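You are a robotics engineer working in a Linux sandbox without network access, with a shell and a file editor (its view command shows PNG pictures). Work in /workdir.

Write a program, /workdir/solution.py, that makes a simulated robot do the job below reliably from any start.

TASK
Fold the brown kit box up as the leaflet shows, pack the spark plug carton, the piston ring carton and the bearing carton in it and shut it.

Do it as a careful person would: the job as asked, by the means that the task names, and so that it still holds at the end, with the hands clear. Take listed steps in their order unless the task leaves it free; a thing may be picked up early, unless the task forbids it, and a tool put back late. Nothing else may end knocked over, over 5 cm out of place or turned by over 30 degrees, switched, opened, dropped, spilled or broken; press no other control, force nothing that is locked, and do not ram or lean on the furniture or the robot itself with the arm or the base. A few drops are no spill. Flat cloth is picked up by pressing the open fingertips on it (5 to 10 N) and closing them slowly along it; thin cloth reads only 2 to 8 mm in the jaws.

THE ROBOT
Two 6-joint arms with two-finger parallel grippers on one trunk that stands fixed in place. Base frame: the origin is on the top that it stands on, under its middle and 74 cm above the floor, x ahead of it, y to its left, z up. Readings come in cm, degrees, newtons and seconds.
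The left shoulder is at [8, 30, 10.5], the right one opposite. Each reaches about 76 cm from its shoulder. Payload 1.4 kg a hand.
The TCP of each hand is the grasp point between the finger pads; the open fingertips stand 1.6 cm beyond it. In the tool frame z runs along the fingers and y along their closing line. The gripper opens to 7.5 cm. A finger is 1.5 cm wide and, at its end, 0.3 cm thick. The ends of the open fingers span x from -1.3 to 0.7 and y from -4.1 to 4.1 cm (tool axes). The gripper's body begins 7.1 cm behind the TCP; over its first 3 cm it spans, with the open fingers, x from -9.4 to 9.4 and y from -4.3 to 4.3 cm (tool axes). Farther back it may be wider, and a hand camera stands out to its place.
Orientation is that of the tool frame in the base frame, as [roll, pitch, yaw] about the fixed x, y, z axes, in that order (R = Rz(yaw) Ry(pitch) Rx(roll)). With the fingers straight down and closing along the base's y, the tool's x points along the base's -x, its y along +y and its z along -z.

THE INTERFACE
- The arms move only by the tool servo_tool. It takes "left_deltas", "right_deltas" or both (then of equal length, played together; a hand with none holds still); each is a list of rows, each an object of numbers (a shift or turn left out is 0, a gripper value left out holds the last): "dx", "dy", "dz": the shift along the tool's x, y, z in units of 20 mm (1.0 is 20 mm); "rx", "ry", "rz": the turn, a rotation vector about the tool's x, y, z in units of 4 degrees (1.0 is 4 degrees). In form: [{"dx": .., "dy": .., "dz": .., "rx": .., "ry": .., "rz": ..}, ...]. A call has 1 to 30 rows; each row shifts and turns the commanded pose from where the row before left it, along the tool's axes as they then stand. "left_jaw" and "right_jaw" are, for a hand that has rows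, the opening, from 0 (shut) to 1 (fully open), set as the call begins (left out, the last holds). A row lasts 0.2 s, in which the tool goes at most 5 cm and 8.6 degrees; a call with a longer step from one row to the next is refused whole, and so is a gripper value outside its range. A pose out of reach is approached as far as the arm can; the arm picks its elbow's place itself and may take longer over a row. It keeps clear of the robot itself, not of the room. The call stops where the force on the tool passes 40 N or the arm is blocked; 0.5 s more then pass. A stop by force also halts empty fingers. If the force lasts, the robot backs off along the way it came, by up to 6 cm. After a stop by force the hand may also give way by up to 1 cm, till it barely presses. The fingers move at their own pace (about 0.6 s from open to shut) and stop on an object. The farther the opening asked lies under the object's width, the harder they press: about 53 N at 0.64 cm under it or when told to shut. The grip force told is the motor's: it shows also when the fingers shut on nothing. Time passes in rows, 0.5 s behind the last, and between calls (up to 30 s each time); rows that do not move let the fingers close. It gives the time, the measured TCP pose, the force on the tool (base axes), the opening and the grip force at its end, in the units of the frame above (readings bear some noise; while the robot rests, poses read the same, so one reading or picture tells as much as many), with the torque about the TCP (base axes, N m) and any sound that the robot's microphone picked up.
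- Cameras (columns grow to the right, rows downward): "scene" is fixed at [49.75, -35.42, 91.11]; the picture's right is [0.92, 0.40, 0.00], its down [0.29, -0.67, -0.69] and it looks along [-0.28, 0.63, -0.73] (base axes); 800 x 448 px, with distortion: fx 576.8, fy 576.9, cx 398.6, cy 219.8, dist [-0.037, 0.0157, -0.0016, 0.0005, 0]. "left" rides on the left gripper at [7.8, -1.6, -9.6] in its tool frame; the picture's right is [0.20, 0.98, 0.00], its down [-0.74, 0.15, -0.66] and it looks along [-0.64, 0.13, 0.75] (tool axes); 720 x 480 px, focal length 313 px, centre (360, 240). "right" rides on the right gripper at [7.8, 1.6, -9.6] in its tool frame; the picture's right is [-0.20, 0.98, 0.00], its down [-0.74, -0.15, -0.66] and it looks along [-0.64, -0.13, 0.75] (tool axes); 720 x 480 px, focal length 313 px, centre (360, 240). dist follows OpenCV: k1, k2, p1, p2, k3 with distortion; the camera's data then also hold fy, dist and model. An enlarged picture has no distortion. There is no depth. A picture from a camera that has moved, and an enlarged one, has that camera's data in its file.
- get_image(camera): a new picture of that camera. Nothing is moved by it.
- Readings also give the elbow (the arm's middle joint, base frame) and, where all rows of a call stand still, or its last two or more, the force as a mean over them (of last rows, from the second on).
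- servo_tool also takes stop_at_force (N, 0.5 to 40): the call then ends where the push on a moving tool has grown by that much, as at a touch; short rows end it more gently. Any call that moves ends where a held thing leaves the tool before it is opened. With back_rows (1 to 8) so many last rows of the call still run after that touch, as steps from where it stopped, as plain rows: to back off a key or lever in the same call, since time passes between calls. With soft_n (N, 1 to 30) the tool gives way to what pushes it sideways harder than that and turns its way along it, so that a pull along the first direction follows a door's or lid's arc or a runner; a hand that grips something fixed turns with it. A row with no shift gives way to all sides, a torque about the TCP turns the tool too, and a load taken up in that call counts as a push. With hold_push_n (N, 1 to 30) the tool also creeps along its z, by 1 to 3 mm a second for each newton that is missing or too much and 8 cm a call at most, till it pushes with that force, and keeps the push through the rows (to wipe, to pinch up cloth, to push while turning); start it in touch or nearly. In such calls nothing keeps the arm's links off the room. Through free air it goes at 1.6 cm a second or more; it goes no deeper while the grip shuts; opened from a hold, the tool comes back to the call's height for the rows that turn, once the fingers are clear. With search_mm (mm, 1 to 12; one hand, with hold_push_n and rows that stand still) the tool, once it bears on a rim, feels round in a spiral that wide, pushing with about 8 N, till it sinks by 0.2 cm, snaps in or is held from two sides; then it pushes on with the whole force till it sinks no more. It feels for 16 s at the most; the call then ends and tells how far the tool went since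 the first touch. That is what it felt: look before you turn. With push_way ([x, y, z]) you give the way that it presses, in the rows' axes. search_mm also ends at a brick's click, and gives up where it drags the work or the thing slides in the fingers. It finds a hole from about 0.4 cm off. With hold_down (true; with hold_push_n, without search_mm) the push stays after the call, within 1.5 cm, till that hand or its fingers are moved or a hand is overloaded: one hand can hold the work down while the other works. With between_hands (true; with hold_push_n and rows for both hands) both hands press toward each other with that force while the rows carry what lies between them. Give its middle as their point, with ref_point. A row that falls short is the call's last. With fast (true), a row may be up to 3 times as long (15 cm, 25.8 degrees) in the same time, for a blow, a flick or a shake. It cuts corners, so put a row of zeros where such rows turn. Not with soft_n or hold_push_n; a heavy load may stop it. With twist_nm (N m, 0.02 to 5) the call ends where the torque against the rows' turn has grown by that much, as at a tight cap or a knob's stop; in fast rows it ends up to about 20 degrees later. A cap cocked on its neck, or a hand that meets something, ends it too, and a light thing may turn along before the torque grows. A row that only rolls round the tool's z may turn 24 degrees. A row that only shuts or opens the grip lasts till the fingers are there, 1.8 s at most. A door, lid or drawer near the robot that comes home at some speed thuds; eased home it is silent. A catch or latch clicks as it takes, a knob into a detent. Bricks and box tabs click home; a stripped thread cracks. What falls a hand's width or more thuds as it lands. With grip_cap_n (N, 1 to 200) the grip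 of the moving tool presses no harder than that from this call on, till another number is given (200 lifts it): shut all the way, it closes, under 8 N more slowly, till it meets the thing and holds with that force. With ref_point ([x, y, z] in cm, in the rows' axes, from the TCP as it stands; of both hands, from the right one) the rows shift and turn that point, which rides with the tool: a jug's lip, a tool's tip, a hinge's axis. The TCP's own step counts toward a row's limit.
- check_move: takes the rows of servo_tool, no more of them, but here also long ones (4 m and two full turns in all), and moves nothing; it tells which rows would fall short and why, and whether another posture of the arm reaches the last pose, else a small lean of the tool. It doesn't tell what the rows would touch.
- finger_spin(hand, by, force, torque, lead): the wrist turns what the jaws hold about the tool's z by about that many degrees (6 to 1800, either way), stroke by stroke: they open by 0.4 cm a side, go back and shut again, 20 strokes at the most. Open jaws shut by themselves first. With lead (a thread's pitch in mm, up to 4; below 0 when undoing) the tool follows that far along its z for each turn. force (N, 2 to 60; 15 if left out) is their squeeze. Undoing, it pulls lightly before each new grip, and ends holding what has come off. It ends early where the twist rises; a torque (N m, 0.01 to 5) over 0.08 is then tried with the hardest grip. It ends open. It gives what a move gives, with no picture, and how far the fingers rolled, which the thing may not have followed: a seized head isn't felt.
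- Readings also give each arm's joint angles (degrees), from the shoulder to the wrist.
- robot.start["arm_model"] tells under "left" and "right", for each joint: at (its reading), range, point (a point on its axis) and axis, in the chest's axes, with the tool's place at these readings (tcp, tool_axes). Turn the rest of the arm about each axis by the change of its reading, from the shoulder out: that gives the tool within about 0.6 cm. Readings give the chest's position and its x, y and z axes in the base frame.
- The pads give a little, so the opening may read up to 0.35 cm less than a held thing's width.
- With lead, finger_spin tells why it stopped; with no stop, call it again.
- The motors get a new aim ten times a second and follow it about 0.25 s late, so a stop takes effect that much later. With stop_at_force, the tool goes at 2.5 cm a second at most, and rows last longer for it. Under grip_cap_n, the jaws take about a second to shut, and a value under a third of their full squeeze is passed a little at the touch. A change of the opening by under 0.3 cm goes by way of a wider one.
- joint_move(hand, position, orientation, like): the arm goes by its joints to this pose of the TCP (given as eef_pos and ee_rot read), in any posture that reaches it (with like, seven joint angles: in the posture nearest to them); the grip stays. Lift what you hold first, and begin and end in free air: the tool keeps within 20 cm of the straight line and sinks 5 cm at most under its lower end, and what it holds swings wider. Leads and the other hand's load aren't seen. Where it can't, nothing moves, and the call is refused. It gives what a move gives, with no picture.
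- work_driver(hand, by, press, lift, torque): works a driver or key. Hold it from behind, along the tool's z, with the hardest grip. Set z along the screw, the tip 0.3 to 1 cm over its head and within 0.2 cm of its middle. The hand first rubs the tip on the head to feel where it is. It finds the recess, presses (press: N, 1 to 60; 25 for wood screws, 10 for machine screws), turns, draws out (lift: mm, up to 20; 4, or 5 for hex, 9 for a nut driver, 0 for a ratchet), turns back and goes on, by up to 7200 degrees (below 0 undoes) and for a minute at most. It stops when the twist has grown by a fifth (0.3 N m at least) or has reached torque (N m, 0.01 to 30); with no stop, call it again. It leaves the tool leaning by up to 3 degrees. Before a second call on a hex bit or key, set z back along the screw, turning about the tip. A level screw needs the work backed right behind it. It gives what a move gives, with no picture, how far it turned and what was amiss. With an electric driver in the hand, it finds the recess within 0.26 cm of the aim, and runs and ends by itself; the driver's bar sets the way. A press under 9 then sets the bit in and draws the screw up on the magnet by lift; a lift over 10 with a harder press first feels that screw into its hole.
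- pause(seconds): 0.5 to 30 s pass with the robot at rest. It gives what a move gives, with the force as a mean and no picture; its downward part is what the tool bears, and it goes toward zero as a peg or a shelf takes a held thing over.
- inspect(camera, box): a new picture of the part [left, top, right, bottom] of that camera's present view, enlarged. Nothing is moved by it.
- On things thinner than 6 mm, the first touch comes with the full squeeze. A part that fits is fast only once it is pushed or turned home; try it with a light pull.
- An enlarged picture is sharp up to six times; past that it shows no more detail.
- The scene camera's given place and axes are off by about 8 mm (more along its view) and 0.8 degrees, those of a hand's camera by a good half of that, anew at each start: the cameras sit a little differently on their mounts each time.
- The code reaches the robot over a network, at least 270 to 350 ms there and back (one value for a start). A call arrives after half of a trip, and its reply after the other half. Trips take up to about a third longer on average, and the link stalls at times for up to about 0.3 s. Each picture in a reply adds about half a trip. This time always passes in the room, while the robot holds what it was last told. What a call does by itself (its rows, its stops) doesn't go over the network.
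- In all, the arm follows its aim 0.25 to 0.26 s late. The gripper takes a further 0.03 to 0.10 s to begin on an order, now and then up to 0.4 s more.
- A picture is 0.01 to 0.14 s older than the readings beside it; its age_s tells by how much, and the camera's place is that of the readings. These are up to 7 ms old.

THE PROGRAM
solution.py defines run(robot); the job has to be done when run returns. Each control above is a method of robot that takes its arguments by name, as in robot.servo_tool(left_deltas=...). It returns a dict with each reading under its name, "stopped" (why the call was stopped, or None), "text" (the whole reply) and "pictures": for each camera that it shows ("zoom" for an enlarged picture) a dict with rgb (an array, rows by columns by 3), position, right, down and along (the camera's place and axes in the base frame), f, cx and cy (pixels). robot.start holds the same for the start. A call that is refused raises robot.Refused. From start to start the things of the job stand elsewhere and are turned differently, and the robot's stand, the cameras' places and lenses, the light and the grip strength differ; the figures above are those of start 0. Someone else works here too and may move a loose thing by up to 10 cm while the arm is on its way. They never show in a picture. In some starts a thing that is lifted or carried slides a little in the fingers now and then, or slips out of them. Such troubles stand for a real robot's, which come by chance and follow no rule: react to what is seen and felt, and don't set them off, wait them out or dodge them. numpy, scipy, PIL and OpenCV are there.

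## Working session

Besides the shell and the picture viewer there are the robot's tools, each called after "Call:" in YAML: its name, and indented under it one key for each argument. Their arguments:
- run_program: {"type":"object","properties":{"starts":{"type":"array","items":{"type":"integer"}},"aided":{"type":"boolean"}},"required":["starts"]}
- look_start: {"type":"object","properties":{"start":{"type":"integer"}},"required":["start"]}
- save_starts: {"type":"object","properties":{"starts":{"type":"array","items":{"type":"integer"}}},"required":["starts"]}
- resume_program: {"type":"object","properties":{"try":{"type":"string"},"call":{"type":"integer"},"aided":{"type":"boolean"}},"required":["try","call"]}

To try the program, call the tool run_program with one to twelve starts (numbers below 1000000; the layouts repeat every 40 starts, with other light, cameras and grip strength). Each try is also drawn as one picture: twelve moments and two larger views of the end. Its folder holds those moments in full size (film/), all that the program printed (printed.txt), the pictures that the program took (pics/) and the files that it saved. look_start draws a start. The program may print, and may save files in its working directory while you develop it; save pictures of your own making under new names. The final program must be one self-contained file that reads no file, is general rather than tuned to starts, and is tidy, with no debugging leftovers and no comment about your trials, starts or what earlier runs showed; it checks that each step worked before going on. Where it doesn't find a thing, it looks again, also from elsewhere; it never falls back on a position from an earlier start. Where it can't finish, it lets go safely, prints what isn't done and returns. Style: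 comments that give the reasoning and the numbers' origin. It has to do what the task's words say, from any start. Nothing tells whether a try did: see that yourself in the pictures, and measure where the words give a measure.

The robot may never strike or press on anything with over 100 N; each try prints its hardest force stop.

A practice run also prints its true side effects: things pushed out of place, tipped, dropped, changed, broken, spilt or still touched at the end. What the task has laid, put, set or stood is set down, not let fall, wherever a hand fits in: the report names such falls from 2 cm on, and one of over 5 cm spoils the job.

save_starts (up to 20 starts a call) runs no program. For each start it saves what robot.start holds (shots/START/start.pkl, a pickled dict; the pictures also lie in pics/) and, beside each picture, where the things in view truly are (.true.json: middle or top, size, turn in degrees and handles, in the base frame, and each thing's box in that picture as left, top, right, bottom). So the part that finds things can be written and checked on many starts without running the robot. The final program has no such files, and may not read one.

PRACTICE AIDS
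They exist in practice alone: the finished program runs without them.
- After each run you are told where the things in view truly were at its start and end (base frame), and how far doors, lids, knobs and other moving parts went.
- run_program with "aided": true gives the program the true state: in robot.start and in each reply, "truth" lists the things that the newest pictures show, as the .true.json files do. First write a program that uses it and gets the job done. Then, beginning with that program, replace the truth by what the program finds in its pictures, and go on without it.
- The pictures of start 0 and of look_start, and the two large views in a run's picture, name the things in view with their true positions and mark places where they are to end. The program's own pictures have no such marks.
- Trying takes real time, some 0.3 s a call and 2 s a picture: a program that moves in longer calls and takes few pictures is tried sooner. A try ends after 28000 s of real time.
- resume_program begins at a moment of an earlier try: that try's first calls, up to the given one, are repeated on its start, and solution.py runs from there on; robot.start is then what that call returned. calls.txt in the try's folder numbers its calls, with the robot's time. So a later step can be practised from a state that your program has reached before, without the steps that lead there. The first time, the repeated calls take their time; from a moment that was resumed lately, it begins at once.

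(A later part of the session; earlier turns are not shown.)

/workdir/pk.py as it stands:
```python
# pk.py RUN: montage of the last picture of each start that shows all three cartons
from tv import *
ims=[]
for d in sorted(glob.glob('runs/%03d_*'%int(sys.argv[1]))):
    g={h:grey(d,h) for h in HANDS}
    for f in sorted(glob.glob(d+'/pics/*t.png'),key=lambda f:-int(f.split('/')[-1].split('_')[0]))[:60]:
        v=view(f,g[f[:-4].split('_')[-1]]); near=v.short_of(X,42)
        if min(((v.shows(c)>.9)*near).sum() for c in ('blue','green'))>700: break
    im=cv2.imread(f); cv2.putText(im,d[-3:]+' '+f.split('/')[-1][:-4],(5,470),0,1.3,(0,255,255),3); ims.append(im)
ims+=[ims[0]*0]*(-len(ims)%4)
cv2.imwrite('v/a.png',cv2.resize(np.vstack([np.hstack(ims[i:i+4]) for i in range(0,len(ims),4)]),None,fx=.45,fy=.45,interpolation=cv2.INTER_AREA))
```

Call:
run_program:
  starts: [836,800,808,810,813,816,818,820,822,825,827,832]

```text
start 836: the program ran to its end; ended at 2013 s after 772 calls; force stops 1, the hardest at 40 N; side effects: none; picture: runs/078_start836/film.png
truly, at the start (base frame, cm): brown kit box middle [22.0, -19.8, 0.2], turned 95.0 degrees; spark plug carton middle [26.0, 17.0, 1.5], turned 6.0 degrees; brown kit box inside top [21.8, -19.9, 0.3], turned 95.0 degrees; piston ring carton middle [26.9, 9.2, 1.3], turned 6.0 degrees; bearing carton middle [27.8, 0.9, 1.4], turned 6.0 degrees; brown kit box left front ear middle [32.5, -30.8, 0.2], turned to -0.0 degrees (shut 90.0, open 0.0); brown kit box inner wall middle [37.5, -18.5, 0.2], turned to -0.0 degrees (shut 90.0, open 0.0); brown kit box wall top middle [34.5, -18.8, 0.2], turned to -0.0 degrees (shut 90.0, open 0.0); brown kit box front wall middle [31.6, -19.0,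 0.2], turned to -0.0 degrees (shut 90.0, open 0.0); brown kit box left side middle [23.0, -31.6, 0.2], turned to -0.0 degrees (shut 90.0, open 0.0); spares tray middle [26.9, 8.8, 0.5], turned 6.0 degrees; brown kit box right front ear middle [30.5, -7.3, 0.2], turned to -0.0 degrees (shut 90.0, open 0.0); brown kit box left back ear middle [13.6, -32.4, 0.2], turned to 0.0 degrees (shut 90.0, open 0.0); brown kit box right side middle [21.0, -8.1, 0.2], turned to -0.0 degrees (shut 90.0, open 0.0); brown kit box back wall middle [12.5, -20.7, 0.2], turned to -0.0 degrees (shut 90.0, open 0.0); brown kit box right back ear middle [11.5, -8.9, 0.2], turned to 0.0 degrees (shut 90.0, open 0.0)
truly, at the end (base frame, cm): brown kit box wall top middle [28.1, -19.6, 5.5], turned to 85.2 degrees (shut 90.0, open 0.0); brown kit box front wall middle [28.1, -19.9, 2.8], turned to 89.5 degrees (shut 90.0, open 0.0); brown kit box inner wall middle [28.1, -19.2, 2.9], turned to 94.0 degrees (shut 90.0, open 0.0); brown kit box right side middle [37.8, -13.8, 2.8], turned to 91.3 degrees (shut 90.0, open 0.0); brown kit box right lid wing middle [37.3, -13.3, 3.1], turned to 92.8 degrees (shut 90.0, open 0.0); brown kit box lid middle [28.8, -12.3, 5.1], turned to 95.0 degrees (shut 90.0, open 0.0); brown kit box left side middle [19.7, -12.2, 2.8], turned to 91.4 degrees (shut 90.0, open 0.0); spares tray middle [26.7, 9.1, 0.5], turned 8.0 degrees; brown kit box back wall middle [29.3, -6.0, 2.8], turned to 87.8 degrees (shut 90.0, open 0.0)
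truly, parts that move: brown kit box left front ear turns from 90 (shut) to 0 (open) degrees: -0 at the start, -43.6 to 158.5 on the way, 89.6 at the end; brown kit box inner wall turns from 90 (shut) to 0 (open) degrees: -0 at the start, -0.4 to 110 on the way, 94 at the end; brown kit box wall top turns from 90 (shut) to 0 (open) degrees: -0 at the start, -1.5 to 96.5 on the way, 85.2 at the end; brown kit box front wall turns from 90 (shut) to 0 (open) degrees: -0 at the start, -0.2 to 90.6 on the way, 89.5 at the end; brown kit box left side turns from 90 (shut) to 0 (open) degrees: -0 at the start, -0 to 152.3 on the way, 91.4 at the end; brown kit box right front ear turns from 90 (shut) to 0 (open) degrees: -0 at the start, -41.8 to 162.9 on the way, 89.6 at the end; brown kit box left back ear turns from 90 (shut) to 0 (open) degrees: 0 at the start, -43.9 to 162 on the way, 90.6 at the end; brown kit box right side turns from 90 (shut) to 0 (open) degrees: -0 at the start, -0 to 151.9 on the way, 91.3 at the end
Backing off: stopped in row 12 (right hand): the force on the tool passed its limit at 40 N (the readings are from after the stop); the commanded pose is now the measured one

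start 800: the program ran to its end; ended at 1996 s after 749 calls; force stops 2, the hardest at 40 N; side effects: none; picture: runs/078_start800/film.png
truly, at the start (base frame, cm): brown kit box middle [22.0, 22.9, 0.2], turned 112.0 degrees; spark plug carton middle [17.4, 61.5, 1.5], turned 41.0 degrees; brown kit box inside top [21.9, 22.8, 0.3], turned 112.0 degrees; piston ring carton middle [22.5, 55.7, 1.3], turned 41.0 degrees; bearing carton middle [28.1, 49.3, 1.4], turned 41.0 degrees; brown kit box inner wall middle [36.4, 28.7, 0.2], turned to -0.0 degrees (shut 90.0, open 0.0); brown kit box wall top middle [33.7, 27.6, 0.2], turned to -0.0 degrees (shut 90.0, open 0.0); brown kit box front wall middle [30.9, 26.4, 0.2], turned to -0.0 degrees (shut 90.0, open 0.0); brown kit box left front ear middle [35.2, 15.5, 0.2], turned to -0.0 degrees (shut 90.0, open 0.0); brown kit box right front ear middle [26.4, 37.4, 0.2], turned to -0.0 degrees (shut 90.0, open 0.0); brown kit box left side middle [26.4, 11.9, 0.2], turned to -0.0 degrees (shut 90.0, open 0.0); brown kit box right side middle [17.6, 33.8, 0.2], turned to -0.0 degrees (shut 90.0, open 0.0); brown kit box back wall middle [13.1, 19.3, 0.2], turned to -0.0 degrees (shut 90.0, open 0.0); brown kit box left back ear middle [17.6, 8.4, 0.2], turned to 0.0 degrees (shut 90.0, open 0.0); spares tray middle [22.8, 55.4, 0.5], turned 41.0 degrees; brown kit box right back ear middle [8.8, 30.3, 0.2], turned to 0.0 degrees (shut 90.0, open 0.0)
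truly, at the end (base frame, cm): brown kit box middle [28.3, 7.8, 0.2], turned -166.0 degrees; brown kit box wall top middle [26.8, 14.2, 5.5], turned to 87.6 degrees (shut 90.0, open 0.0); brown kit box front wall middle [26.7, 14.5, 2.8], turned to 89.5 degrees (shut 90.0, open 0.0); brown kit box inner wall middle [26.9, 13.8, 2.9], turned to 91.6 degrees (shut 90.0, open 0.0); brown kit box lid flap middle [27.0, 13.4, 2.6], turned to 84.7 degrees (shut 90.0, open 0.0); brown kit box left side middle [37.2, 9.9, 2.8], turned to 91.4 degrees (shut 90.0, open 0.0); brown kit box left lid wing middle [36.8, 9.3, 3.1], turned to 93.0 degrees (shut 90.0, open 0.0); spares tray middle [22.8, 55.4, 0.5], turned 41.0 degrees; brown kit box lid middle [28.5, 7.1, 5.1], turned to 95.1 degrees (shut 90.0, open 0.0); brown kit box left back ear middle [35.8, 2.9, 2.7], turned to 91.0 degrees (shut 90.0, open 0.0); brown kit box right lid wing middle [20.0, 5.3, 3.1], turned to 91.8 degrees (shut 90.0, open 0.0); brown kit box right side middle [19.5, 5.7, 2.8], turned to 91.3 degrees (shut 90.0, open 0.0); brown kit box back wall middle [30.0, 1.0, 2.8], turned to 87.9 degrees (shut 90.0, open 0.0); brown kit box right back ear middle [23.9, 0.0, 2.7], turned to 90.8 degrees (shut 90.0, open 0.0)
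truly, parts that move: brown kit box inner wall turns from 90 (shut) to 0 (open) degrees: -0 at the start, -0.3 to 101.9 on the way, 91.6 at the end; brown kit box wall top turns from 90 (shut) to 0 (open) degrees: -0 at the start, -0.1 to 96.6 on the way, 87.6 at the end; brown kit box front wall turns from 90 (shut) to 0 (open) degrees: -0 at the start, -0.6 to 90.7 on the way, 89.5 at the end; brown kit box left front ear turns from 90 (shut) to 0 (open) degrees: -0 at the start, -45 to 166.3 on the way, 89.6 at the end; brown kit box right front ear turns from 90 (shut) to 0 (open) degrees: -0 at the start, -48.4 to 160 on the way, 89.6 at the end; brown kit box left side turns from 90 (shut) to 0 (open) degrees: -0 at the start, -0 to 152.7 on the way, 91.4 at the end; brown kit box right side turns from 90 (shut) to 0 (open) degrees: -0 at the start, -0 to 153.6 on the way, 91.3 at the end; brown kit box back wall turns from 90 (shut) to 0 (open) degrees: -0 at the start, -1 to 90.5 on the way, 87.9 at the end
Backing off: stopped in row 11 (left hand): the force on the tool passed its limit at 40 N (the readings are from after the stop); the commanded pose is now the measured one
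Backing off: stopped in row 8 (right hand): the force on the tool passed its limit at 40 N (the readings are from after the stop); the commanded pose is now the measured one

start 808: the program ran to its end; ended at 1958 s after 759 calls; force stops 0; side effects: none; picture: runs/078_start808/film.png
truly, at the start (base frame, cm): brown kit box middle [18.8, 13.1, 0.2], turned -59.0 degrees; brown kit box inside top [18.9, 13.2, 0.3], turned -59.0 degrees; bearing carton middle [32.0, -13.8, 1.4], turned 87.0 degrees; brown kit box lid flap middle [42.1, 27.1, 0.2], turned to 0.0 degrees (shut 90.0, open 0.0); brown kit box lid middle [34.8, 22.7, 0.2], turned to -0.0 degrees (shut 90.0, open 0.0); brown kit box left lid wing middle [29.5, 32.0, 0.2], turned to 0.0 degrees (shut 90.0, open 0.0); brown kit box right lid wing middle [40.5, 13.7, 0.2], turned to 0.0 degrees (shut 90.0, open 0.0); box folding leaflet middle [58.9, 21.3, 13.3], turned -83.0 degrees; brown kit box back wall middle [27.0, 18.0, 0.2], turned to -0.0 degrees (shut 90.0, open 0.0); blue work shorts middle [56.6, -20.1, 3.4], its own corners (two of the hem, then the upper outer ends) [[61.2, -21.1, 0.1], [60.3, -8.2, 0.1], [49.9, -8.3, 0.5], [47.3, -23.1, 0.2]], the middle of its top edge [54.6, -12.5, 0.1], 18% lying open; brown kit box left back ear middle [20.9, 28.1, 0.2], turned to 0.0 degrees (shut 90.0, open 0.0); spares tray middle [24.0, -13.5, 0.5], turned 87.0 degrees; brown kit box left side middle [12.7, 23.2, 0.2], turned to -0.0 degrees (shut 90.0, open 0.0); red work t-shirt middle [56.8, 59.7, 4.4], its own corners (two of the hem, then the upper outer ends) [[66.2, 60.5, 0.4], [55.8, 57.8, 0.2], [64.9, 72.6, 1.2], [63.7, 53.8, 0.1]], the middle of its top edge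 [45.8, 62.9, 0.4], 12% lying open; brown kit box front wall middle [10.6, 8.2, 0.2], turned to -0.0 degrees (shut 90.0, open 0.0); brown kit box right front ear middle [16.7, -1.9, 0.2], turned to -0.0 degrees (shut 90.0, open 0.0)
truly, at the end (base frame, cm): brown kit box back wall middle [33.4, 13.6, 2.8], turned to 87.8 degrees (shut 90.0, open 0.0); spares tray middle [23.9, -12.9, 0.5], turned 88.0 degrees; box folding leaflet middle [58.9, 21.3, 13.3], turned -83.0 degrees; brown kit box lid middle [32.0, 7.4, 5.1], turned to 95.0 degrees (shut 90.0, open 0.0); blue work shorts middle [56.6, -20.1, 3.4], its own corners (two of the hem, then the upper outer ends) [[61.2, -21.1, 0.1], [60.3, -8.2, 0.1], [49.9, -8.3, 0.5], [47.3, -23.1, 0.2]], the middle of its top edge [54.6, -12.5, 0.1], 18% lying open; brown kit box left side middle [23.0, 8.8, 2.8], turned to 91.3 degrees (shut 90.0, open 0.0); brown kit box right side middle [40.8, 4.7, 2.8], turned to 89.9 degrees (shut 90.0, open 0.0); red work t-shirt middle [56.8, 59.7, 4.4], its own corners (two of the hem, then the upper outer ends) [[66.2, 60.5, 0.4], [55.8, 57.8, 0.2], [64.9, 72.6, 1.2], [63.7, 53.8, 0.1]], the middle of its top edge [45.8, 62.9, 0.4], 12% lying open; brown kit box wall top middle [30.4, 0.3, 5.5], turned to 86.1 degrees (shut 90.0, open 0.0); brown kit box lid flap middle [30.5, 1.1, 2.6], turned to 84.7 degrees (shut 90.0, open 0.0); brown kit box inner wall middle [30.4, 0.7, 2.9], turned to 93.1 degrees (shut 90.0, open 0.0); brown kit box front wall middle [30.3, 0.0, 2.8], turned to 89.5 degrees (shut 90.0, open 0.0)
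truly, parts that move: brown kit box lid flap turns from 90 (shut) to 0 (open) degrees: 0 at the start, 0 to 117.3 on the way, 84.7 at the end; brown kit box lid turns from 90 (shut) to 0 (open) degrees: -0 at the start, -1.4 to 95.1 on the way, 95 at the end; brown kit box left lid wing turns from 90 (shut) to 0 (open) degrees: 0 at the start, 0 to 156.2 on the way, 91.6 at the end; brown kit box right lid wing turns from 90 (shut) to 0 (open) degrees: 0 at the start, 0 to 158.3 on the way, 92.4 at the end; brown kit box back wall turns from 90 (shut) to 0 (open) degrees: -0 at the start, -1.1 to 90.5 on the way, 87.8 at the end; brown kit box left back ear turns from 90 (shut) to 0 (open) degrees: 0 at the start, -43 to 156.7 on the way, 89.5 at the end; brown kit box left side turns from 90 (shut) to 0 (open) degrees: -0 at the start, -0 to 152.1 on the way, 91.3 at the end; brown kit box front wall turns from 90 (shut) to 0 (open) degrees: -0 at the start, -0.2 to 90.7 on the way, 89.5 at the end
Backing off: the box is no longer where it was
Backing off: the box is no longer where it was

start 810: the program ran to its end; ended at 2064 s after 808 calls; force stops 0; side effects: none; picture: runs/078_start810/film.png
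truly, at the start (base frame, cm): brown kit box middle [16.9, 7.7, 0.2], turned -88.0 degrees; spark plug carton middle [32.9, -30.2, 1.5], turned -130.0 degrees; brown kit box inside top [17.0, 7.7, 0.3], turned -88.0 degrees; piston ring carton middle [26.9, -25.2, 1.3], turned -130.0 degrees; brown kit box left lid wing middle [35.5, 18.9, 0.2], turned to 0.0 degrees (shut 90.0, open 0.0); spares tray middle [26.6, -24.9, 0.5], turned -130.0 degrees; blue work shorts middle [56.6, -30.1, 3.4], its own corners (two of the hem, then the upper outer ends) [[61.2, -31.1, 0.1], [60.3, -18.2, 0.1], [49.9, -18.3, 0.5], [47.3, -33.1, 0.2]], the middle of its top edge [54.6, -22.5, 0.1], 18% lying open; brown kit box left back ear middle [26.0, 19.7, 0.2], turned to 0.0 degrees (shut 90.0, open 0.0); brown kit box lid flap middle [44.1, 8.5, 0.2], turned to 0.0 degrees (shut 90.0, open 0.0); brown kit box lid middle [35.5, 8.2, 0.2], turned to -0.0 degrees (shut 90.0, open 0.0); red work t-shirt middle [56.8, 49.7, 4.4], its own corners (two of the hem, then the upper outer ends) [[66.2, 50.5, 0.4], [55.8, 47.8, 0.2], [64.9, 62.6, 1.2], [63.7, 43.8, 0.1]], the middle of its top edge [45.8, 52.9, 0.4], 12% lying open; box folding leaflet middle [59.9, 10.5, 13.3], turned -86.0 degrees; brown kit box back wall middle [26.4, 8.0, 0.2], turned to -0.0 degrees (shut 90.0, open 0.0); brown kit box left side middle [16.5, 19.5, 0.2], turned to -0.0 degrees (shut 90.0, open 0.0); brown kit box right back ear middle [26.7, -3.8, 0.2], turned to 0.0 degrees (shut 90.0, open 0.0); brown kit box right side middle [17.2, -4.1, 0.2], turned to -0.0 degrees (shut 90.0, open 0.0)
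truly, at the end (base frame, cm): brown kit box middle [31.0, 0.8, 0.2], turned -15.0 degrees; brown kit box inside top [31.0, 1.0, 0.3], turned -15.0 degrees; spares tray middle [26.9, -24.3, 0.5], turned -130.0 degrees; blue work shorts middle [56.6, -30.1, 3.4], its own corners (two of the hem, then the upper outer ends) [[61.2, -31.1, 0.1], [60.3, -18.2, 0.1], [49.9, -18.3, 0.5], [47.3, -33.1, 0.2]], the middle of its top edge [54.6, -22.5, 0.1], 18% lying open; red work t-shirt middle [56.8, 49.7, 4.4], its own corners (two of the hem, then the upper outer ends) [[66.2, 50.5, 0.4], [55.8, 47.8, 0.2], [64.9, 62.6, 1.2], [63.7, 43.8, 0.1]], the middle of its top edge [45.8, 52.9, 0.4], 12% lying open; brown kit box back wall middle [32.8, 7.6, 2.8], turned to 87.7 degrees (shut 90.0, open 0.0); brown kit box wall top middle [29.2, -5.6, 5.5], turned to 86.7 degrees (shut 90.0, open 0.0); brown kit box front wall middle [29.1, -5.9, 2.8], turned to 89.5 degrees (shut 90.0, open 0.0); brown kit box inner wall middle [29.3, -5.2, 2.9], turned to 92.5 degrees (shut 90.0, open 0.0); brown kit box lid flap middle [29.5, -4.8, 2.9], turned to 86.1 degrees (shut 90.0, open 0.0); brown kit box lid middle [31.2, 1.5, 5.3], turned to 93.7 degrees (shut 90.0, open 0.0); brown kit box left lid wing middle [22.8, 3.5, 3.3], turned to 91.6 degrees (shut 90.0, open 0.0); box folding leaflet middle [59.9, 10.5, 13.3], turned -86.0 degrees; brown kit box left side middle [22.2, 3.2, 2.8], turned to 91.4 degrees (shut 90.0, open 0.0); brown kit box right side middle [39.8, -1.6, 2.8], turned to 89.7 degrees (shut 90.0, open 0.0)
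truly, parts that move: brown kit box left lid wing turns from 90 (shut) to 0 (open) degrees: 0 at the start, 0 to 155.9 on the way, 91.6 at the end; brown kit box left back ear turns from 90 (shut) to 0 (open) degrees: 0 at the start, -42.7 to 163.2 on the way, 90.6 at the end; brown kit box lid flap turns from 90 (shut) to 0 (open) degrees: 0 at the start, 0 to 118 on the way, 86.1 at the end; brown kit box lid turns from 90 (shut) to 0 (open) degrees: -0 at the start, -1.5 to 93.7 on the way, 93.7 at the end; brown kit box back wall turns from 90 (shut) to 0 (open) degrees: -0 at the start, -1.1 to 90.6 on the way, 87.7 at the end; brown kit box left side turns from 90 (shut) to 0 (open) degrees: -0 at the start, -0 to 152 on the way, 91.4 at the end; brown kit box right back ear turns from 90 (shut) to 0 (open) degrees: 0 at the start, -41.6 to 168.5 on the way, 90 at the end; brown kit box right side turns from 90 (shut) to 0 (open) degrees: -0 at the start, -0 to 151.7 on the way, 89.7 at the end

start 813: the program ran to its end; ended at 1852 s after 728 calls; force stops 0; side effects: none; picture: runs/078_start813/film.png
truly, at the start (base frame, cm): brown kit box middle [21.8, -7.0, 0.2], turned 92.0 degrees; spark plug carton middle [30.6, 37.3, 1.5], turned 4.0 degrees; brown kit box inside top [21.7, -7.0, 0.3], turned 92.0 degrees; piston ring carton middle [31.1, 29.6, 1.3], turned 4.0 degrees; bearing carton middle [31.7, 21.2, 1.4], turned 4.0 degrees; spares tray middle [31.2, 29.2, 0.5], turned 4.0 degrees; brown kit box left front ear middle [31.7, -18.5, 0.2], turned to -0.0 degrees (shut 90.0, open 0.0); brown kit box left side middle [22.2, -18.8, 0.2], turned to -0.0 degrees (shut 90.0, open 0.0); brown kit box inner wall middle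 [37.3, -6.5, 0.2], turned to -0.0 degrees (shut 90.0, open 0.0); brown kit box wall top middle [34.4, -6.6, 0.2], turned to -0.0 degrees (shut 90.0, open 0.0); brown kit box front wall middle [31.4, -6.7, 0.2], turned to -0.0 degrees (shut 90.0, open 0.0); brown kit box right front ear middle [31.0, 5.1, 0.2], turned to -0.0 degrees (shut 90.0, open 0.0); brown kit box left back ear middle [12.7, -19.1, 0.2], turned to 0.0 degrees (shut 90.0, open 0.0); brown kit box right side middle [21.5, 4.8, 0.2], turned to -0.0 degrees (shut 90.0, open 0.0); brown kit box back wall middle [12.3, -7.3, 0.2], turned to -0.0 degrees (shut 90.0, open 0.0); brown kit box right back ear middle [12.0, 4.5, 0.2], turned to 0.0 degrees (shut 90.0, open 0.0)
truly, at the end (base frame, cm): brown kit box middle [29.5, -0.5, 0.2], turned -163.0 degrees; spares tray middle [30.9, 29.5, 0.5], turned 7.0 degrees; brown kit box back wall middle [31.6, -7.2, 2.8], turned to 87.8 degrees (shut 90.0, open 0.0); brown kit box wall top middle [27.5, 5.8, 5.5], turned to 86.1 degrees (shut 90.0, open 0.0); brown kit box front wall middle [27.4, 6.1, 2.8], turned to 89.5 degrees (shut 90.0, open 0.0); brown kit box lid flap middle [27.7, 5.0, 2.6], turned to 84.6 degrees (shut 90.0, open 0.0); brown kit box left side middle [38.2, 2.2, 2.8], turned to 89.8 degrees (shut 90.0, open 0.0); brown kit box left lid wing middle [37.8, 1.6, 3.1], turned to 92.8 degrees (shut 90.0, open 0.0); brown kit box lid middle [29.7, -1.2, 5.1], turned to 95.1 degrees (shut 90.0, open 0.0); brown kit box right side middle [20.8, -3.2, 2.8], turned to 91.3 degrees (shut 90.0, open 0.0)
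truly, parts that move: brown kit box left front ear turns from 90 (shut) to 0 (open) degrees: -0 at the start, -41.3 to 162.9 on the way, 89.6 at the end; brown kit box left side turns from 90 (shut) to 0 (open) degrees: -0 at the start, -0 to 151.7 on the way, 89.8 at the end; brown kit box inner wall turns from 90 (shut) to 0 (open) degrees: -0 at the start, -0.5 to 112.1 on the way, 93.1 at the end; brown kit box wall top turns from 90 (shut) to 0 (open) degrees: -0 at the start, -0 to 97.1 on the way, 86.1 at the end; brown kit box front wall turns from 90 (shut) to 0 (open) degrees: -0 at the start, -0.2 to 90.6 on the way, 89.5 at the end; brown kit box right front ear turns from 90 (shut) to 0 (open) degrees: -0 at the start, -42.9 to 157.7 on the way, 89.6 at the end; brown kit box left back ear turns from 90 (shut) to 0 (open) degrees: 0 at the start, -41.7 to 166 on the way, 89.5 at the end; brown kit box right side turns from 90 (shut) to 0 (open) degrees: -0 at the start, -0 to 152 on the way, 91.3 at the end
Backing off: the box is no longer where it was

start 816: the program ran to its end; ended at 2094 s after 777 calls; force stops 0; side effects: none; picture: runs/078_start816/film.png
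truly, at the start (base frame, cm): brown kit box middle [21.6, -19.7, 0.2], turned 95.0 degrees; spark plug carton middle [9.4, 12.7, 1.5], turned 96.0 degrees; brown kit box inside top [21.4, -19.7, 0.3], turned 95.0 degrees; piston ring carton middle [17.2, 13.5, 1.3], turned 96.0 degrees; bearing carton middle [25.5, 14.5, 1.4], turned 96.0 degrees; brown kit box left front ear middle [32.1, -30.6, 0.2], turned to -0.0 degrees (shut 90.0, open 0.0); brown kit box inner wall middle [37.0, -18.3, 0.2], turned to -0.0 degrees (shut 90.0, open 0.0); brown kit box wall top middle [34.1, -18.6, 0.2], turned to -0.0 degrees (shut 90.0, open 0.0); brown kit box front wall middle [31.1, -18.8, 0.2], turned to -0.0 degrees (shut 90.0, open 0.0); brown kit box left side middle [22.7, -31.5, 0.2], turned to -0.0 degrees (shut 90.0, open 0.0); brown kit box right front ear middle [30.0, -7.1, 0.2], turned to -0.0 degrees (shut 90.0, open 0.0); brown kit box left back ear middle [13.2, -32.3, 0.2], turned to 0.0 degrees (shut 90.0, open 0.0); spares tray middle [17.6, 13.6, 0.5], turned 96.0 degrees; brown kit box right side middle [20.5, -7.9, 0.2], turned to -0.0 degrees (shut 90.0, open 0.0); brown kit box back wall middle [12.0, -20.6, 0.2], turned to -0.0 degrees (shut 90.0, open 0.0); brown kit box left lid wing middle [3.7, -32.1, 0.2], turned to 0.0 degrees (shut 90.0, open 0.0)
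truly, at the end (base frame, cm): brown kit box wall top middle [28.0, -19.3, 5.5], turned to 83.2 degrees (shut 90.0, open 0.0); brown kit box front wall middle [28.0, -19.6, 2.8], turned to 89.5 degrees (shut 90.0, open 0.0); brown kit box inner wall middle [28.1, -18.9, 2.9], turned to 96.0 degrees (shut 90.0, open 0.0); brown kit box right side middle [37.7, -13.5, 2.8], turned to 89.8 degrees (shut 90.0, open 0.0); brown kit box right lid wing middle [37.2, -13.0, 3.2], turned to 92.3 degrees (shut 90.0, open 0.0); brown kit box lid middle [28.7, -12.0, 5.2], turned to 94.8 degrees (shut 90.0, open 0.0); brown kit box left lid wing middle [20.0, -11.5, 3.2], turned to 91.6 degrees (shut 90.0, open 0.0); brown kit box left side middle [19.6, -11.9, 2.8], turned to 91.4 degrees (shut 90.0, open 0.0); spares tray middle [17.9, 13.6, 0.5], turned 96.0 degrees; brown kit box back wall middle [29.2, -5.7, 2.8], turned to 87.8 degrees (shut 90.0, open 0.0)
truly, parts that move: brown kit box left front ear turns from 90 (shut) to 0 (open) degrees: -0 at the start, -41.3 to 161.5 on the way, 89.6 at the end; brown kit box inner wall turns from 90 (shut) to 0 (open) degrees: -0 at the start, -0.4 to 111.3 on the way, 96 at the end; brown kit box wall top turns from 90 (shut) to 0 (open) degrees: -0 at the start, -0 to 96.8 on the way, 83.2 at the end; brown kit box front wall turns from 90 (shut) to 0 (open) degrees: -0 at the start, -0.3 to 90.6 on the way, 89.5 at the end; brown kit box left side turns from 90 (shut) to 0 (open) degrees: -0 at the start, -0 to 151.7 on the way, 91.4 at the end; brown kit box right front ear turns from 90 (shut) to 0 (open) degrees: -0 at the start, -39.3 to 160.7 on the way, 89.6 at the end; brown kit box left back ear turns from 90 (shut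) to 0 (open) degrees: 0 at the start, -41.7 to 161 on the way, 90.2 at the end; brown kit box right side turns from 90 (shut) to 0 (open) degrees: -0 at the start, -0 to 151.2 on the way, 89.8 at the end

start 818: the program ran to its end; ended at 2068 s after 765 calls; force stops 0; side effects: none; picture: runs/078_start818/film.png
truly, at the start (base frame, cm): brown kit box middle [21.5, -22.3, 0.2], turned 108.0 degrees; spark plug carton middle [30.8, 15.7, 1.5], turned -56.0 degrees; brown kit box inside top [21.4, -22.4, 0.3], turned 108.0 degrees; piston ring carton middle [24.3, 11.4, 1.3], turned -56.0 degrees; bearing carton middle [17.3, 6.7, 1.4], turned -56.0 degrees; brown kit box left front ear middle [34.2, -30.7, 0.2], turned to -0.0 degrees (shut 90.0, open 0.0); brown kit box inner wall middle [36.3, -17.6, 0.2], turned to -0.0 degrees (shut 90.0, open 0.0); brown kit box wall top middle [33.5, -18.5, 0.2], turned to -0.0 degrees (shut 90.0, open 0.0); brown kit box front wall middle [30.7, -19.4, 0.2], turned to -0.0 degrees (shut 90.0, open 0.0); brown kit box left side middle [25.1, -33.6, 0.2], turned to -0.0 degrees (shut 90.0, open 0.0); spares tray middle [23.9, 11.1, 0.5], turned -56.0 degrees; brown kit box left back ear middle [16.1, -36.4, 0.2], turned to 0.0 degrees (shut 90.0, open 0.0); brown kit box right front ear middle [27.0, -8.2, 0.2], turned to -0.0 degrees (shut 90.0, open 0.0); brown kit box back wall middle [12.4, -25.2, 0.2], turned to -0.0 degrees (shut 90.0, open 0.0); brown kit box right side middle [18.0, -11.0, 0.2], turned to -0.0 degrees (shut 90.0, open 0.0); brown kit box left lid wing middle [6.7, -38.2, 0.2], turned to 0.0 degrees (shut 90.0, open 0.0)
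truly, at the end (base frame, cm): brown kit box back wall middle [34.4, -17.3, 2.8], turned to 88.0 degrees (shut 90.0, open 0.0); brown kit box lid middle [32.5, -11.3, 5.1], turned to 94.9 degrees (shut 90.0, open 0.0); brown kit box right side middle [23.6, -13.2, 2.8], turned to 91.3 degrees (shut 90.0, open 0.0); spares tray middle [23.9, 11.3, 0.5], turned -56.0 degrees; brown kit box left side middle [41.1, -8.0, 2.8], turned to 91.4 degrees (shut 90.0, open 0.0); brown kit box wall top middle [30.5, -4.3, 5.4], turned to 93.5 degrees (shut 90.0, open 0.0); brown kit box inner wall middle [30.6, -4.7, 2.8], turned to 85.7 degrees (shut 90.0, open 0.0); brown kit box front wall middle [30.4, -4.0, 2.8], turned to 89.5 degrees (shut 90.0, open 0.0)
truly, parts that move: brown kit box left front ear turns from 90 (shut) to 0 (open) degrees: -0 at the start, -44.1 to 159 on the way, 89.6 at the end; brown kit box inner wall turns from 90 (shut) to 0 (open) degrees: -0 at the start, -0.3 to 109.5 on the way, 85.7 at the end; brown kit box wall top turns from 90 (shut) to 0 (open) degrees: -0 at the start, -0 to 106.9 on the way, 93.5 at the end; brown kit box front wall turns from 90 (shut) to 0 (open) degrees: -0 at the start, -0.2 to 90.6 on the way, 89.5 at the end; brown kit box left side turns from 90 (shut) to 0 (open) degrees: -0 at the start, -0 to 152.4 on the way, 91.4 at the end; brown kit box left back ear turns from 90 (shut) to 0 (open) degrees: 0 at the start, -44.5 to 168.2 on the way, 92.1 at the end; brown kit box right front ear turns from 90 (shut) to 0 (open) degrees: -0 at the start, -51.3 to 161.1 on the way, 89.6 at the end; brown kit box back wall turns from 90 (shut) to 0 (open) degrees: -0 at the start, -1.1 to 90.6 on the way, 88 at the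 end

start 820: the program ran to its end; ended at 2066 s after 784 calls; force stops 0; side effects: none; picture: runs/078_start820/film.png
truly, at the start (base frame, cm): brown kit box middle [29.1, 12.1, 0.2], turned -149.0 degrees; spark plug carton middle [13.7, 59.5, 1.5], turned 69.0 degrees; brown kit box inside top [29.1, 11.9, 0.3], turned -149.0 degrees; piston ring carton middle [21.0, 56.7, 1.3], turned 69.0 degrees; bearing carton middle [28.8, 53.8, 1.4], turned 69.0 degrees; brown kit box left front ear middle [34.2, 26.3, 0.2], turned to -0.0 degrees (shut 90.0, open 0.0); brown kit box left side middle [39.2, 18.2, 0.2], turned to -0.0 degrees (shut 90.0, open 0.0); brown kit box front wall middle [24.1, 20.2, 0.2], turned to -0.0 degrees (shut 90.0, open 0.0); brown kit box wall top middle [22.5, 22.8, 0.2], turned to -0.0 degrees (shut 90.0, open 0.0); brown kit box lid flap middle [43.2, -11.2, 0.2], turned to 0.0 degrees (shut 90.0, open 0.0); brown kit box inner wall middle [21.0, 25.3, 0.2], turned to 0.0 degrees (shut 90.0, open 0.0); brown kit box left back ear middle [44.1, 10.1, 0.2], turned to 0.0 degrees (shut 90.0, open 0.0); brown kit box right lid wing middle [29.8, -9.7, 0.2], turned to 0.0 degrees (shut 90.0, open 0.0); brown kit box lid middle [38.7, -3.9, 0.2], turned to -0.0 degrees (shut 90.0, open 0.0); brown kit box back wall middle [34.0, 3.9, 0.2], turned to -0.0 degrees (shut 90.0, open 0.0); brown kit box left lid wing middle [48.0, 1.4, 0.2], turned to 0.0 degrees (shut 90.0, open 0.0)
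truly, at the end (base frame, cm): brown kit box middle [28.6, 7.2, 0.2], turned -164.0 degrees; brown kit box wall top middle [26.8, 13.5, 5.5], turned to 90.5 degrees (shut 90.0, open 0.0); brown kit box front wall middle [26.7, 13.8, 2.8], turned to 89.5 degrees (shut 90.0, open 0.0); brown kit box inner wall middle [26.9, 13.1, 2.8], turned to 88.7 degrees (shut 90.0, open 0.0); brown kit box lid flap middle [27.0, 12.7, 2.6], turned to 84.8 degrees (shut 90.0, open 0.0); brown kit box left side middle [37.3, 9.7, 2.8], turned to 91.4 degrees (shut 90.0, open 0.0); brown kit box left lid wing middle [37.0, 9.1, 3.1], turned to 93.0 degrees (shut 90.0, open 0.0); spares tray middle [21.3, 56.6, 0.5], turned 69.0 degrees; brown kit box lid middle [28.8, 6.5, 5.1], turned to 94.9 degrees (shut 90.0, open 0.0); brown kit box left back ear middle [36.4, 2.6, 2.7], turned to 90.0 degrees (shut 90.0, open 0.0); brown kit box right lid wing middle [20.7, 4.3, 3.2], turned to 97.2 degrees (shut 90.0, open 0.0); brown kit box right side middle [19.9, 4.6, 2.8], turned to 91.3 degrees (shut 90.0, open 0.0); brown kit box back wall middle [30.6, 0.4, 2.8], turned to 87.9 degrees (shut 90.0, open 0.0); brown kit box right back ear middle [24.6, -0.9, 2.7], turned to 90.8 degrees (shut 90.0, open 0.0)
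truly, parts that move: brown kit box left front ear turns from 90 (shut) to 0 (open) degrees: -0 at the start, -47.2 to 165.3 on the way, 89.6 at the end; brown kit box left side turns from 90 (shut) to 0 (open) degrees: -0 at the start, -0 to 153.2 on the way, 91.4 at the end; brown kit box front wall turns from 90 (shut) to 0 (open) degrees: -0 at the start, -0.2 to 90.6 on the way, 89.5 at the end; brown kit box wall top turns from 90 (shut) to 0 (open) degrees: -0 at the start, -0.1 to 101.5 on the way, 90.5 at the end; brown kit box lid flap turns from 90 (shut) to 0 (open) degrees: 0 at the start, 0 to 114.5 on the way, 84.8 at the end; brown kit box inner wall turns from 90 (shut) to 0 (open) degrees: 0 at the start, -0.3 to 109.7 on the way, 88.7 at the end; brown kit box left back ear turns from 90 (shut) to 0 (open) degrees: 0 at the start, -47.5 to 166.3 on the way, 90 at the end; brown kit box right lid wing turns from 90 (shut) to 0 (open) degrees: 0 at the start, 0 to 165.1 on the way, 97.2 at the end

start 822: the program ran to its end; ended at 2001 s after 775 calls; force stops 0; side effects: none; picture: runs/078_start822/film.png
truly, at the start (base frame, cm): brown kit box middle [17.6, 6.2, 0.2], turned -82.0 degrees; spark plug carton middle [26.9, -24.6, 1.5], turned -12.0 degrees; brown kit box inside top [17.8, 6.3, 0.3], turned -82.0 degrees; piston ring carton middle [25.4, -32.3, 1.3], turned -12.0 degrees; bearing carton middle [23.7, -40.5, 1.4], turned -12.0 degrees; brown kit box left lid wing middle [34.8, 19.5, 0.2], turned to 0.0 degrees (shut 90.0, open 0.0); spares tray middle [25.3, -32.6, 0.5], turned -12.0 degrees; brown kit box left back ear middle [25.3, 19.3, 0.2], turned to 0.0 degrees (shut 90.0, open 0.0); red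 work t-shirt middle [56.8, 39.7, 4.4], its own corners (two of the hem, then the upper outer ends) [[66.2, 40.5, 0.4], [55.8, 37.8, 0.2], [64.9, 52.6, 1.2], [63.7, 33.8, 0.1]], the middle of its top edge [45.8, 42.9, 0.4], 12% lying open; blue work shorts middle [56.6, -40.1, 3.4], its own corners (two of the hem, then the upper outer ends) [[61.2, -41.1, 0.1], [60.3, -28.2, 0.1], [49.9, -28.3, 0.5], [47.3, -43.1, 0.2]], the middle of its top edge [54.6, -32.5, 0.1], 18% lying open; brown kit box lid flap middle [44.5, 10.2, 0.2], turned to 0.0 degrees (shut 90.0, open 0.0); brown kit box lid middle [36.0, 8.9, 0.2], turned to -0.0 degrees (shut 90.0, open 0.0); brown kit box back wall middle [27.1, 7.6, 0.2], turned to -0.0 degrees (shut 90.0, open 0.0); brown kit box left side middle [15.9, 17.9, 0.2], turned to -0.0 degrees (shut 90.0, open 0.0); brown kit box right back ear middle [28.7, -4.1, 0.2], turned to 0.0 degrees (shut 90.0, open 0.0); brown kit box right lid wing middle [37.9, -1.6, 0.2], turned to 0.0 degrees (shut 90.0, open 0.0)
truly, at the end (base frame, cm): brown kit box inside top [29.5, -1.9, 0.3], turned -16.0 degrees; spares tray middle [25.0, -32.7, 0.5], turned -13.0 degrees; red work t-shirt middle [56.8, 39.7, 4.4], its own corners (two of the hem, then the upper outer ends) [[66.2, 40.5, 0.4], [55.8, 37.8, 0.2], [64.9, 52.6, 1.2], [63.7, 33.8, 0.1]], the middle of its top edge [45.8, 42.9, 0.4], 12% lying open; blue work shorts middle [56.6, -40.1, 3.4], its own corners (two of the hem, then the upper outer ends) [[61.2, -41.1, 0.1], [60.3, -28.2, 0.1], [49.9, -28.3, 0.5], [47.3, -43.1, 0.2]], the middle of its top edge [54.6, -32.5, 0.1], 18% lying open; brown kit box wall top middle [27.7, -8.4, 5.5], turned to 87.4 degrees (shut 90.0,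 open 0.0); brown kit box front wall middle [27.6, -8.7, 2.8], turned to 89.5 degrees (shut 90.0, open 0.0); brown kit box inner wall middle [27.8, -8.0, 2.9], turned to 91.8 degrees (shut 90.0, open 0.0); brown kit box lid flap middle [27.9, -7.6, 2.6], turned to 84.8 degrees (shut 90.0, open 0.0); brown kit box back wall middle [31.4, 4.7, 2.8], turned to 87.9 degrees (shut 90.0, open 0.0); brown kit box right side middle [38.3, -4.5, 2.8], turned to 89.9 degrees (shut 90.0, open 0.0); brown kit box lid middle [29.7, -1.4, 5.1], turned to 95.0 degrees (shut 90.0, open 0.0); brown kit box left lid wing middle [21.3, 0.8, 3.1], turned to 91.7 degrees (shut 90.0, open 0.0); brown kit box left side middle [20.7, 0.5, 2.8], turned to 91.4 degrees (shut 90.0, open 0.0); box folding leaflet middle [59.1, -1.7, 13.3], turned -94.0 degrees
truly, parts that move: brown kit box left lid wing turns from 90 (shut) to 0 (open) degrees: 0 at the start, 0 to 156.1 on the way, 91.7 at the end; brown kit box left back ear turns from 90 (shut) to 0 (open) degrees: 0 at the start, -42.1 to 159.7 on the way, 91.1 at the end; brown kit box lid flap turns from 90 (shut) to 0 (open) degrees: 0 at the start, 0 to 108.9 on the way, 84.8 at the end; brown kit box lid turns from 90 (shut) to 0 (open) degrees: -0 at the start, -1 to 95 on the way, 95 at the end; brown kit box back wall turns from 90 (shut) to 0 (open) degrees: -0 at the start, -1 to 90.5 on the way, 87.9 at the end; brown kit box left side turns from 90 (shut) to 0 (open) degrees: -0 at the start, -0 to 151.8 on the way, 91.4 at the end; brown kit box right back ear turns from 90 (shut) to 0 (open) degrees: 0 at the start, -43.4 to 168.8 on the way, 91.4 at the end; brown kit box right lid wing turns from 90 (shut) to 0 (open) degrees: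 0 at the start, 0 to 158.4 on the way, 93.1 at the end

start 825: the program ran to its end; ended at 2032 s after 793 calls; force stops 0; side effects: none; picture: runs/078_start825/film.png
truly, at the start (base frame, cm): brown kit box middle [23.7, -22.0, 0.2], turned 102.0 degrees; spark plug carton middle [22.8, 13.6, 1.5], turned -95.0 degrees; brown kit box inside top [23.6, -22.1, 0.3], turned 102.0 degrees; piston ring carton middle [15.0, 14.2, 1.3], turned -95.0 degrees; bearing carton middle [6.7, 14.9, 1.4], turned -95.0 degrees; brown kit box left front ear middle [35.5, -31.6, 0.2], turned to -0.0 degrees (shut 90.0, open 0.0); brown kit box inner wall middle [38.9, -18.8, 0.2], turned to -0.0 degrees (shut 90.0, open 0.0); brown kit box wall top middle [36.0, -19.4, 0.2], turned to -0.0 degrees (shut 90.0, open 0.0); brown kit box front wall middle [33.1, -20.0, 0.2], turned to -0.0 degrees (shut 90.0, open 0.0); brown kit box left side middle [26.2, -33.6, 0.2], turned to -0.0 degrees (shut 90.0, open 0.0); brown kit box right front ear middle [30.5, -8.5, 0.2], turned to -0.0 degrees (shut 90.0, open 0.0); brown kit box left back ear middle [16.9, -35.6, 0.2], turned to 0.0 degrees (shut 90.0, open 0.0); brown kit box back wall middle [14.4, -24.1, 0.2], turned to -0.0 degrees (shut 90.0, open 0.0); brown kit box right side middle [21.2, -10.5, 0.2], turned to -0.0 degrees (shut 90.0, open 0.0); spares tray middle [14.7, 14.3, 0.5], turned -95.0 degrees; brown kit box left lid wing middle [7.5, -36.5, 0.2], turned to 0.0 degrees (shut 90.0, open 0.0)
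truly, at the end (base frame, cm): brown kit box middle [31.0, -6.6, 0.2], turned -161.0 degrees; brown kit box back wall middle [33.3, -13.2, 2.8], turned to 87.8 degrees (shut 90.0, open 0.0); brown kit box lid middle [31.2, -7.2, 5.1], turned to 95.0 degrees (shut 90.0, open 0.0); brown kit box right side middle [22.4, -9.5, 2.8], turned to 91.3 degrees (shut 90.0, open 0.0); spares tray middle [14.7, 13.9, 0.5], turned -94.0 degrees; brown kit box left side middle [39.7, -3.6, 2.8], turned to 89.8 degrees (shut 90.0, open 0.0); brown kit box wall top middle [28.8, -0.3, 5.5], turned to 87.1 degrees (shut 90.0, open 0.0); brown kit box front wall middle [28.7, 0.0, 2.8], turned to 89.5 degrees (shut 90.0, open 0.0)
truly, parts that move: brown kit box left front ear turns from 90 (shut) to 0 (open) degrees: -0 at the start, -42.1 to 158.1 on the way, 89.6 at the end; brown kit box inner wall turns from 90 (shut) to 0 (open) degrees: -0 at the start, -0.3 to 110.5 on the way, 92.2 at the end; brown kit box wall top turns from 90 (shut) to 0 (open) degrees: -0 at the start, -0 to 97 on the way, 87.1 at the end; brown kit box front wall turns from 90 (shut) to 0 (open) degrees: -0 at the start, -0.8 to 90.6 on the way, 89.5 at the end; brown kit box left side turns from 90 (shut) to 0 (open) degrees: -0 at the start, -0 to 151.9 on the way, 89.8 at the end; brown kit box right front ear turns from 90 (shut) to 0 (open) degrees: -0 at the start, -51.2 to 163.7 on the way, 89.6 at the end; brown kit box left back ear turns from 90 (shut) to 0 (open) degrees: 0 at the start, -42.4 to 170.6 on the way, 90.4 at the end; brown kit box back wall turns from 90 (shut) to 0 (open) degrees: -0 at the start, -1.4 to 90.5 on the way, 87.8 at the end

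start 827: the program ran to its end; ended at 1948 s after 760 calls; force stops 2, the hardest at 40 N; side effects: none; picture: runs/078_start827/film.png
truly, at the start (base frame, cm): brown kit box middle [22.0, -22.1, 0.2], turned 72.0 degrees; spark plug carton middle [29.2, 4.5, 1.5], turned -119.0 degrees; brown kit box inside top [21.8, -22.0, 0.3], turned 72.0 degrees; piston ring carton middle [22.4, 8.2, 1.3], turned -119.0 degrees; brown kit box inner wall middle [36.7, -26.9, 0.2], turned to -0.0 degrees (shut 90.0, open 0.0); brown kit box wall top middle [33.9, -26.0, 0.2], turned to -0.0 degrees (shut 90.0, open 0.0); brown kit box front wall middle [31.1, -25.1, 0.2], turned to -0.0 degrees (shut 90.0, open 0.0); brown kit box left front ear middle [27.3, -36.2, 0.2], turned to -0.0 degrees (shut 90.0, open 0.0); brown kit box right front ear middle [34.7, -13.8, 0.2], turned to -0.0 degrees (shut 90.0, open 0.0); brown kit box left side middle [18.3, -33.3, 0.2], turned to -0.0 degrees (shut 90.0, open 0.0); brown kit box right side middle [25.7, -10.8, 0.2], turned to -0.0 degrees (shut 90.0, open 0.0); spares tray middle [22.0, 8.4, 0.5], turned -119.0 degrees; brown kit box back wall middle [12.9, -19.1, 0.2], turned to -0.0 degrees (shut 90.0, open 0.0); brown kit box left back ear middle [9.3, -30.3, 0.2], turned to 0.0 degrees (shut 90.0, open 0.0); brown kit box right back ear middle [16.7, -7.9, 0.2], turned to 0.0 degrees (shut 90.0, open 0.0); brown kit box lid middle [4.3, -16.2, 0.2], turned to -0.0 degrees (shut 90.0, open 0.0)
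truly, at the end (base frame, cm): brown kit box middle [33.7, -17.2, 0.2], turned -159.0 degrees; brown kit box back wall middle [36.2, -23.8, 2.8], turned to 87.8 degrees (shut 90.0, open 0.0); brown kit box lid middle [33.9, -17.9, 5.2], turned to 94.6 degrees (shut 90.0, open 0.0); brown kit box right side middle [25.2, -20.5, 2.8], turned to 91.3 degrees (shut 90.0, open 0.0); brown kit box left lid wing middle [41.9, -14.6, 3.2], turned to 92.6 degrees (shut 90.0, open 0.0); brown kit box wall top middle [31.3, -11.1, 5.5], turned to 84.9 degrees (shut 90.0, open 0.0); brown kit box left side middle [42.2, -14.0, 2.8], turned to 91.4 degrees (shut 90.0, open 0.0); brown kit box lid flap middle [31.6, -11.8, 2.7], turned to 85.2 degrees (shut 90.0, open 0.0); brown kit box inner wall middle [31.5, -11.4, 2.9], turned to 94.3 degrees (shut 90.0, open 0.0); brown kit box front wall middle [31.2, -10.8, 2.8], turned to 89.5 degrees (shut 90.0, open 0.0); spares tray middle [22.4, 7.9, 0.5], turned -117.0 degrees
truly, parts that move: brown kit box inner wall turns from 90 (shut) to 0 (open) degrees: -0 at the start, -0.1 to 110.5 on the way, 94.3 at the end; brown kit box wall top turns from 90 (shut) to 0 (open) degrees: -0 at the start, -1.7 to 96.5 on the way, 84.9 at the end; brown kit box front wall turns from 90 (shut) to 0 (open) degrees: -0 at the start, -0.3 to 90.6 on the way, 89.5 at the end; brown kit box left front ear turns from 90 (shut) to 0 (open) degrees: -0 at the start, -41.7 to 162.1 on the way, 89.6 at the end; brown kit box right front ear turns from 90 (shut) to 0 (open) degrees: -0 at the start, -39.7 to 161.5 on the way, 89.6 at the end; brown kit box left side turns from 90 (shut) to 0 (open) degrees: -0 at the start, -0 to 151.8 on the way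, 91.4 at the end; brown kit box right side turns from 90 (shut) to 0 (open) degrees: -0 at the start, -0 to 151.3 on the way, 91.3 at the end; brown kit box back wall turns from 90 (shut) to 0 (open) degrees: -0 at the start, -0.9 to 90.6 on the way, 87.8 at the end
Backing off: stopped in row 11 (right hand): the force on the tool passed its limit at 40 N (the readings are from after the stop); the commanded pose is now the measured one
Backing off: stopped in row 11 (right hand): the force on the tool passed its limit at 40 N (the readings are from after the stop); the commanded pose is now the measured one

start 832: the program ran to its end; ended at 2165 s after 804 calls; force stops 1, the hardest at 40 N; side effects: none; picture: runs/078_start832/film.png
truly, at the start (base frame, cm): brown kit box middle [30.3, -31.1, 0.2], turned -165.0 degrees; spark plug carton middle [14.8, -0.2, 1.5], turned 120.0 degrees; brown kit box inside top [30.4, -31.2, 0.3], turned -165.0 degrees; piston ring carton middle [21.5, 3.7, 1.3], turned 120.0 degrees; bearing carton middle [28.8, 7.9, 1.4], turned 120.0 degrees; brown kit box left side middle [41.8, -28.1, 0.2], turned to -0.0 degrees (shut 90.0, open 0.0); brown kit box left back ear middle [44.1, -37.3, 0.2], turned to 0.0 degrees (shut 90.0, open 0.0); brown kit box left front ear middle [39.4, -18.9, 0.2], turned to -0.0 degrees (shut 90.0, open 0.0); brown kit box back wall middle [32.7, -40.3, 0.2], turned to -0.0 degrees (shut 90.0, open 0.0); brown kit box front wall middle [27.9, -21.8, 0.2], turned to -0.0 degrees (shut 90.0, open 0.0); brown kit box wall top middle [27.2, -18.9, 0.2], turned to -0.0 degrees (shut 90.0, open 0.0); brown kit box left lid wing middle [45.4, -46.7, 0.2], turned to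 0.0 degrees (shut 90.0, open 0.0); brown kit box inner wall middle [26.5, -16.1, 0.2], turned to 0.0 degrees (shut 90.0, open 0.0); brown kit box lid middle [35.0, -49.1, 0.2], turned to 0.0 degrees (shut 90.0, open 0.0); brown kit box right side middle [18.9, -34.0, 0.2], turned to -0.0 degrees (shut 90.0, open 0.0); brown kit box right back ear middle [21.3, -43.2, 0.2], turned to 0.0 degrees (shut 90.0, open 0.0)
truly, at the end (base frame, cm): brown kit box middle [33.7, -14.9, 0.2], turned -159.0 degrees; brown kit box back wall middle [36.2, -21.4, 2.8], turned to 87.9 degrees (shut 90.0, open 0.0); brown kit box lid middle [33.9, -15.5, 5.1], turned to 94.8 degrees (shut 90.0, open 0.0); brown kit box right side middle [25.2, -18.1, 2.8], turned to 91.3 degrees (shut 90.0, open 0.0); brown kit box left side middle [42.2, -11.7, 2.8], turned to 91.4 degrees (shut 90.0, open 0.0); brown kit box wall top middle [31.4, -8.7, 5.5], turned to 87.6 degrees (shut 90.0, open 0.0); brown kit box lid flap middle [31.6, -9.5, 2.6], turned to 84.9 degrees (shut 90.0, open 0.0); brown kit box front wall middle [31.2, -8.4, 2.8], turned to 89.5 degrees (shut 90.0, open 0.0); spares tray middle [22.3, 3.5, 0.5], turned 121.0 degrees
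truly, parts that move: brown kit box left side turns from 90 (shut) to 0 (open) degrees: -0 at the start, -0 to 152 on the way, 91.4 at the end; brown kit box left back ear turns from 90 (shut) to 0 (open) degrees: 0 at the start, -42.7 to 167.8 on the way, 91.3 at the end; brown kit box left front ear turns from 90 (shut) to 0 (open) degrees: -0 at the start, -42.3 to 163.1 on the way, 89.6 at the end; brown kit box back wall turns from 90 (shut) to 0 (open) degrees: -0 at the start, -1.2 to 90.6 on the way, 87.9 at the end; brown kit box front wall turns from 90 (shut) to 0 (open) degrees: -0 at the start, -0.9 to 90.7 on the way, 89.5 at the end; brown kit box wall top turns from 90 (shut) to 0 (open) degrees: -0 at the start, -0.1 to 97.1 on the way, 87.6 at the end; brown kit box left lid wing turns from 90 (shut) to 0 (open) degrees: 0 at the start, 0 to 158.2 on the way, 92.6 at the end; brown kit box inner wall turns from 90 (shut) to 0 (open) degrees: 0 at the start, -0.2 to 110.6 on the way, 91.6 at the end
Backing off: stopped in row 11 (left hand): the force on the tool passed its limit at 40 N (the readings are from after the stop); the commanded pose is now the measured one
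```

```bash
cd /workdir && python3 pk.py 078 && cmp solution.py old/final_078.py && echo same; grep -n -i -E "open\(|pickle|truth|start [0-9]|trial|TODO|debug" solution.py; wc -l solution.py; sed -n 1,30p solution.py; ls runs/078_start800/film; python3 - <<'E'
import cv2,glob,numpy as np
ims=[]
for d in sorted(glob.glob('runs/078_start*')):
    f=sorted(glob.glob(d+'/film/*'))[-1]; im=cv2.resize(cv2.imread(f),(480,270),interpolation=cv2.INTER_AREA)
    cv2.putText(im,d[-3:],(2,262),0,0.7,(0,255,255),2); ims.append(im)
cv2.imwrite('v/b.png',np.vstack([np.hstack(ims[i:i+3]) for i in range(0,12,3)]))
E
```

```text
same
2111 solution.py
"""Folds the brown kit box up, packs the three cartons and shuts the lid.

The hands' cameras match a hinged model of the box to its edges, which gives its place and the angle of every
crease. Each fold is a short script in the box's frame. It is played where the arms have room for it, if need be
after sliding the box there, and is then checked by sight and repeated as needed. The joints are soft, so a force
is had by aiming beyond the point of touch.

Lengths are in cm, angles in degrees, forces in N. A pose is a 4 x 4 matrix.
"""
import itertools
import re
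from collections import Counter, namedtuple
from contextlib import suppress
from functools import cached_property, partial

import cv2
import numpy as np
from scipy import ndimage
from scipy.spatial.transform import Rotation

# ---------------------------------------------------------------- geometry

X, Y, Z = np.eye(3)


def vec(*values):
    return np.array(values, float)


def choices(*lists):
00_0s.png
01_65s.png
02_124s.png
03_203s.png
04_292s.png
05_455s.png
06_666s.png
07_986s.png
08_1162s.png
09_1432s.png
10_1676s.png
11_1996s.png
```

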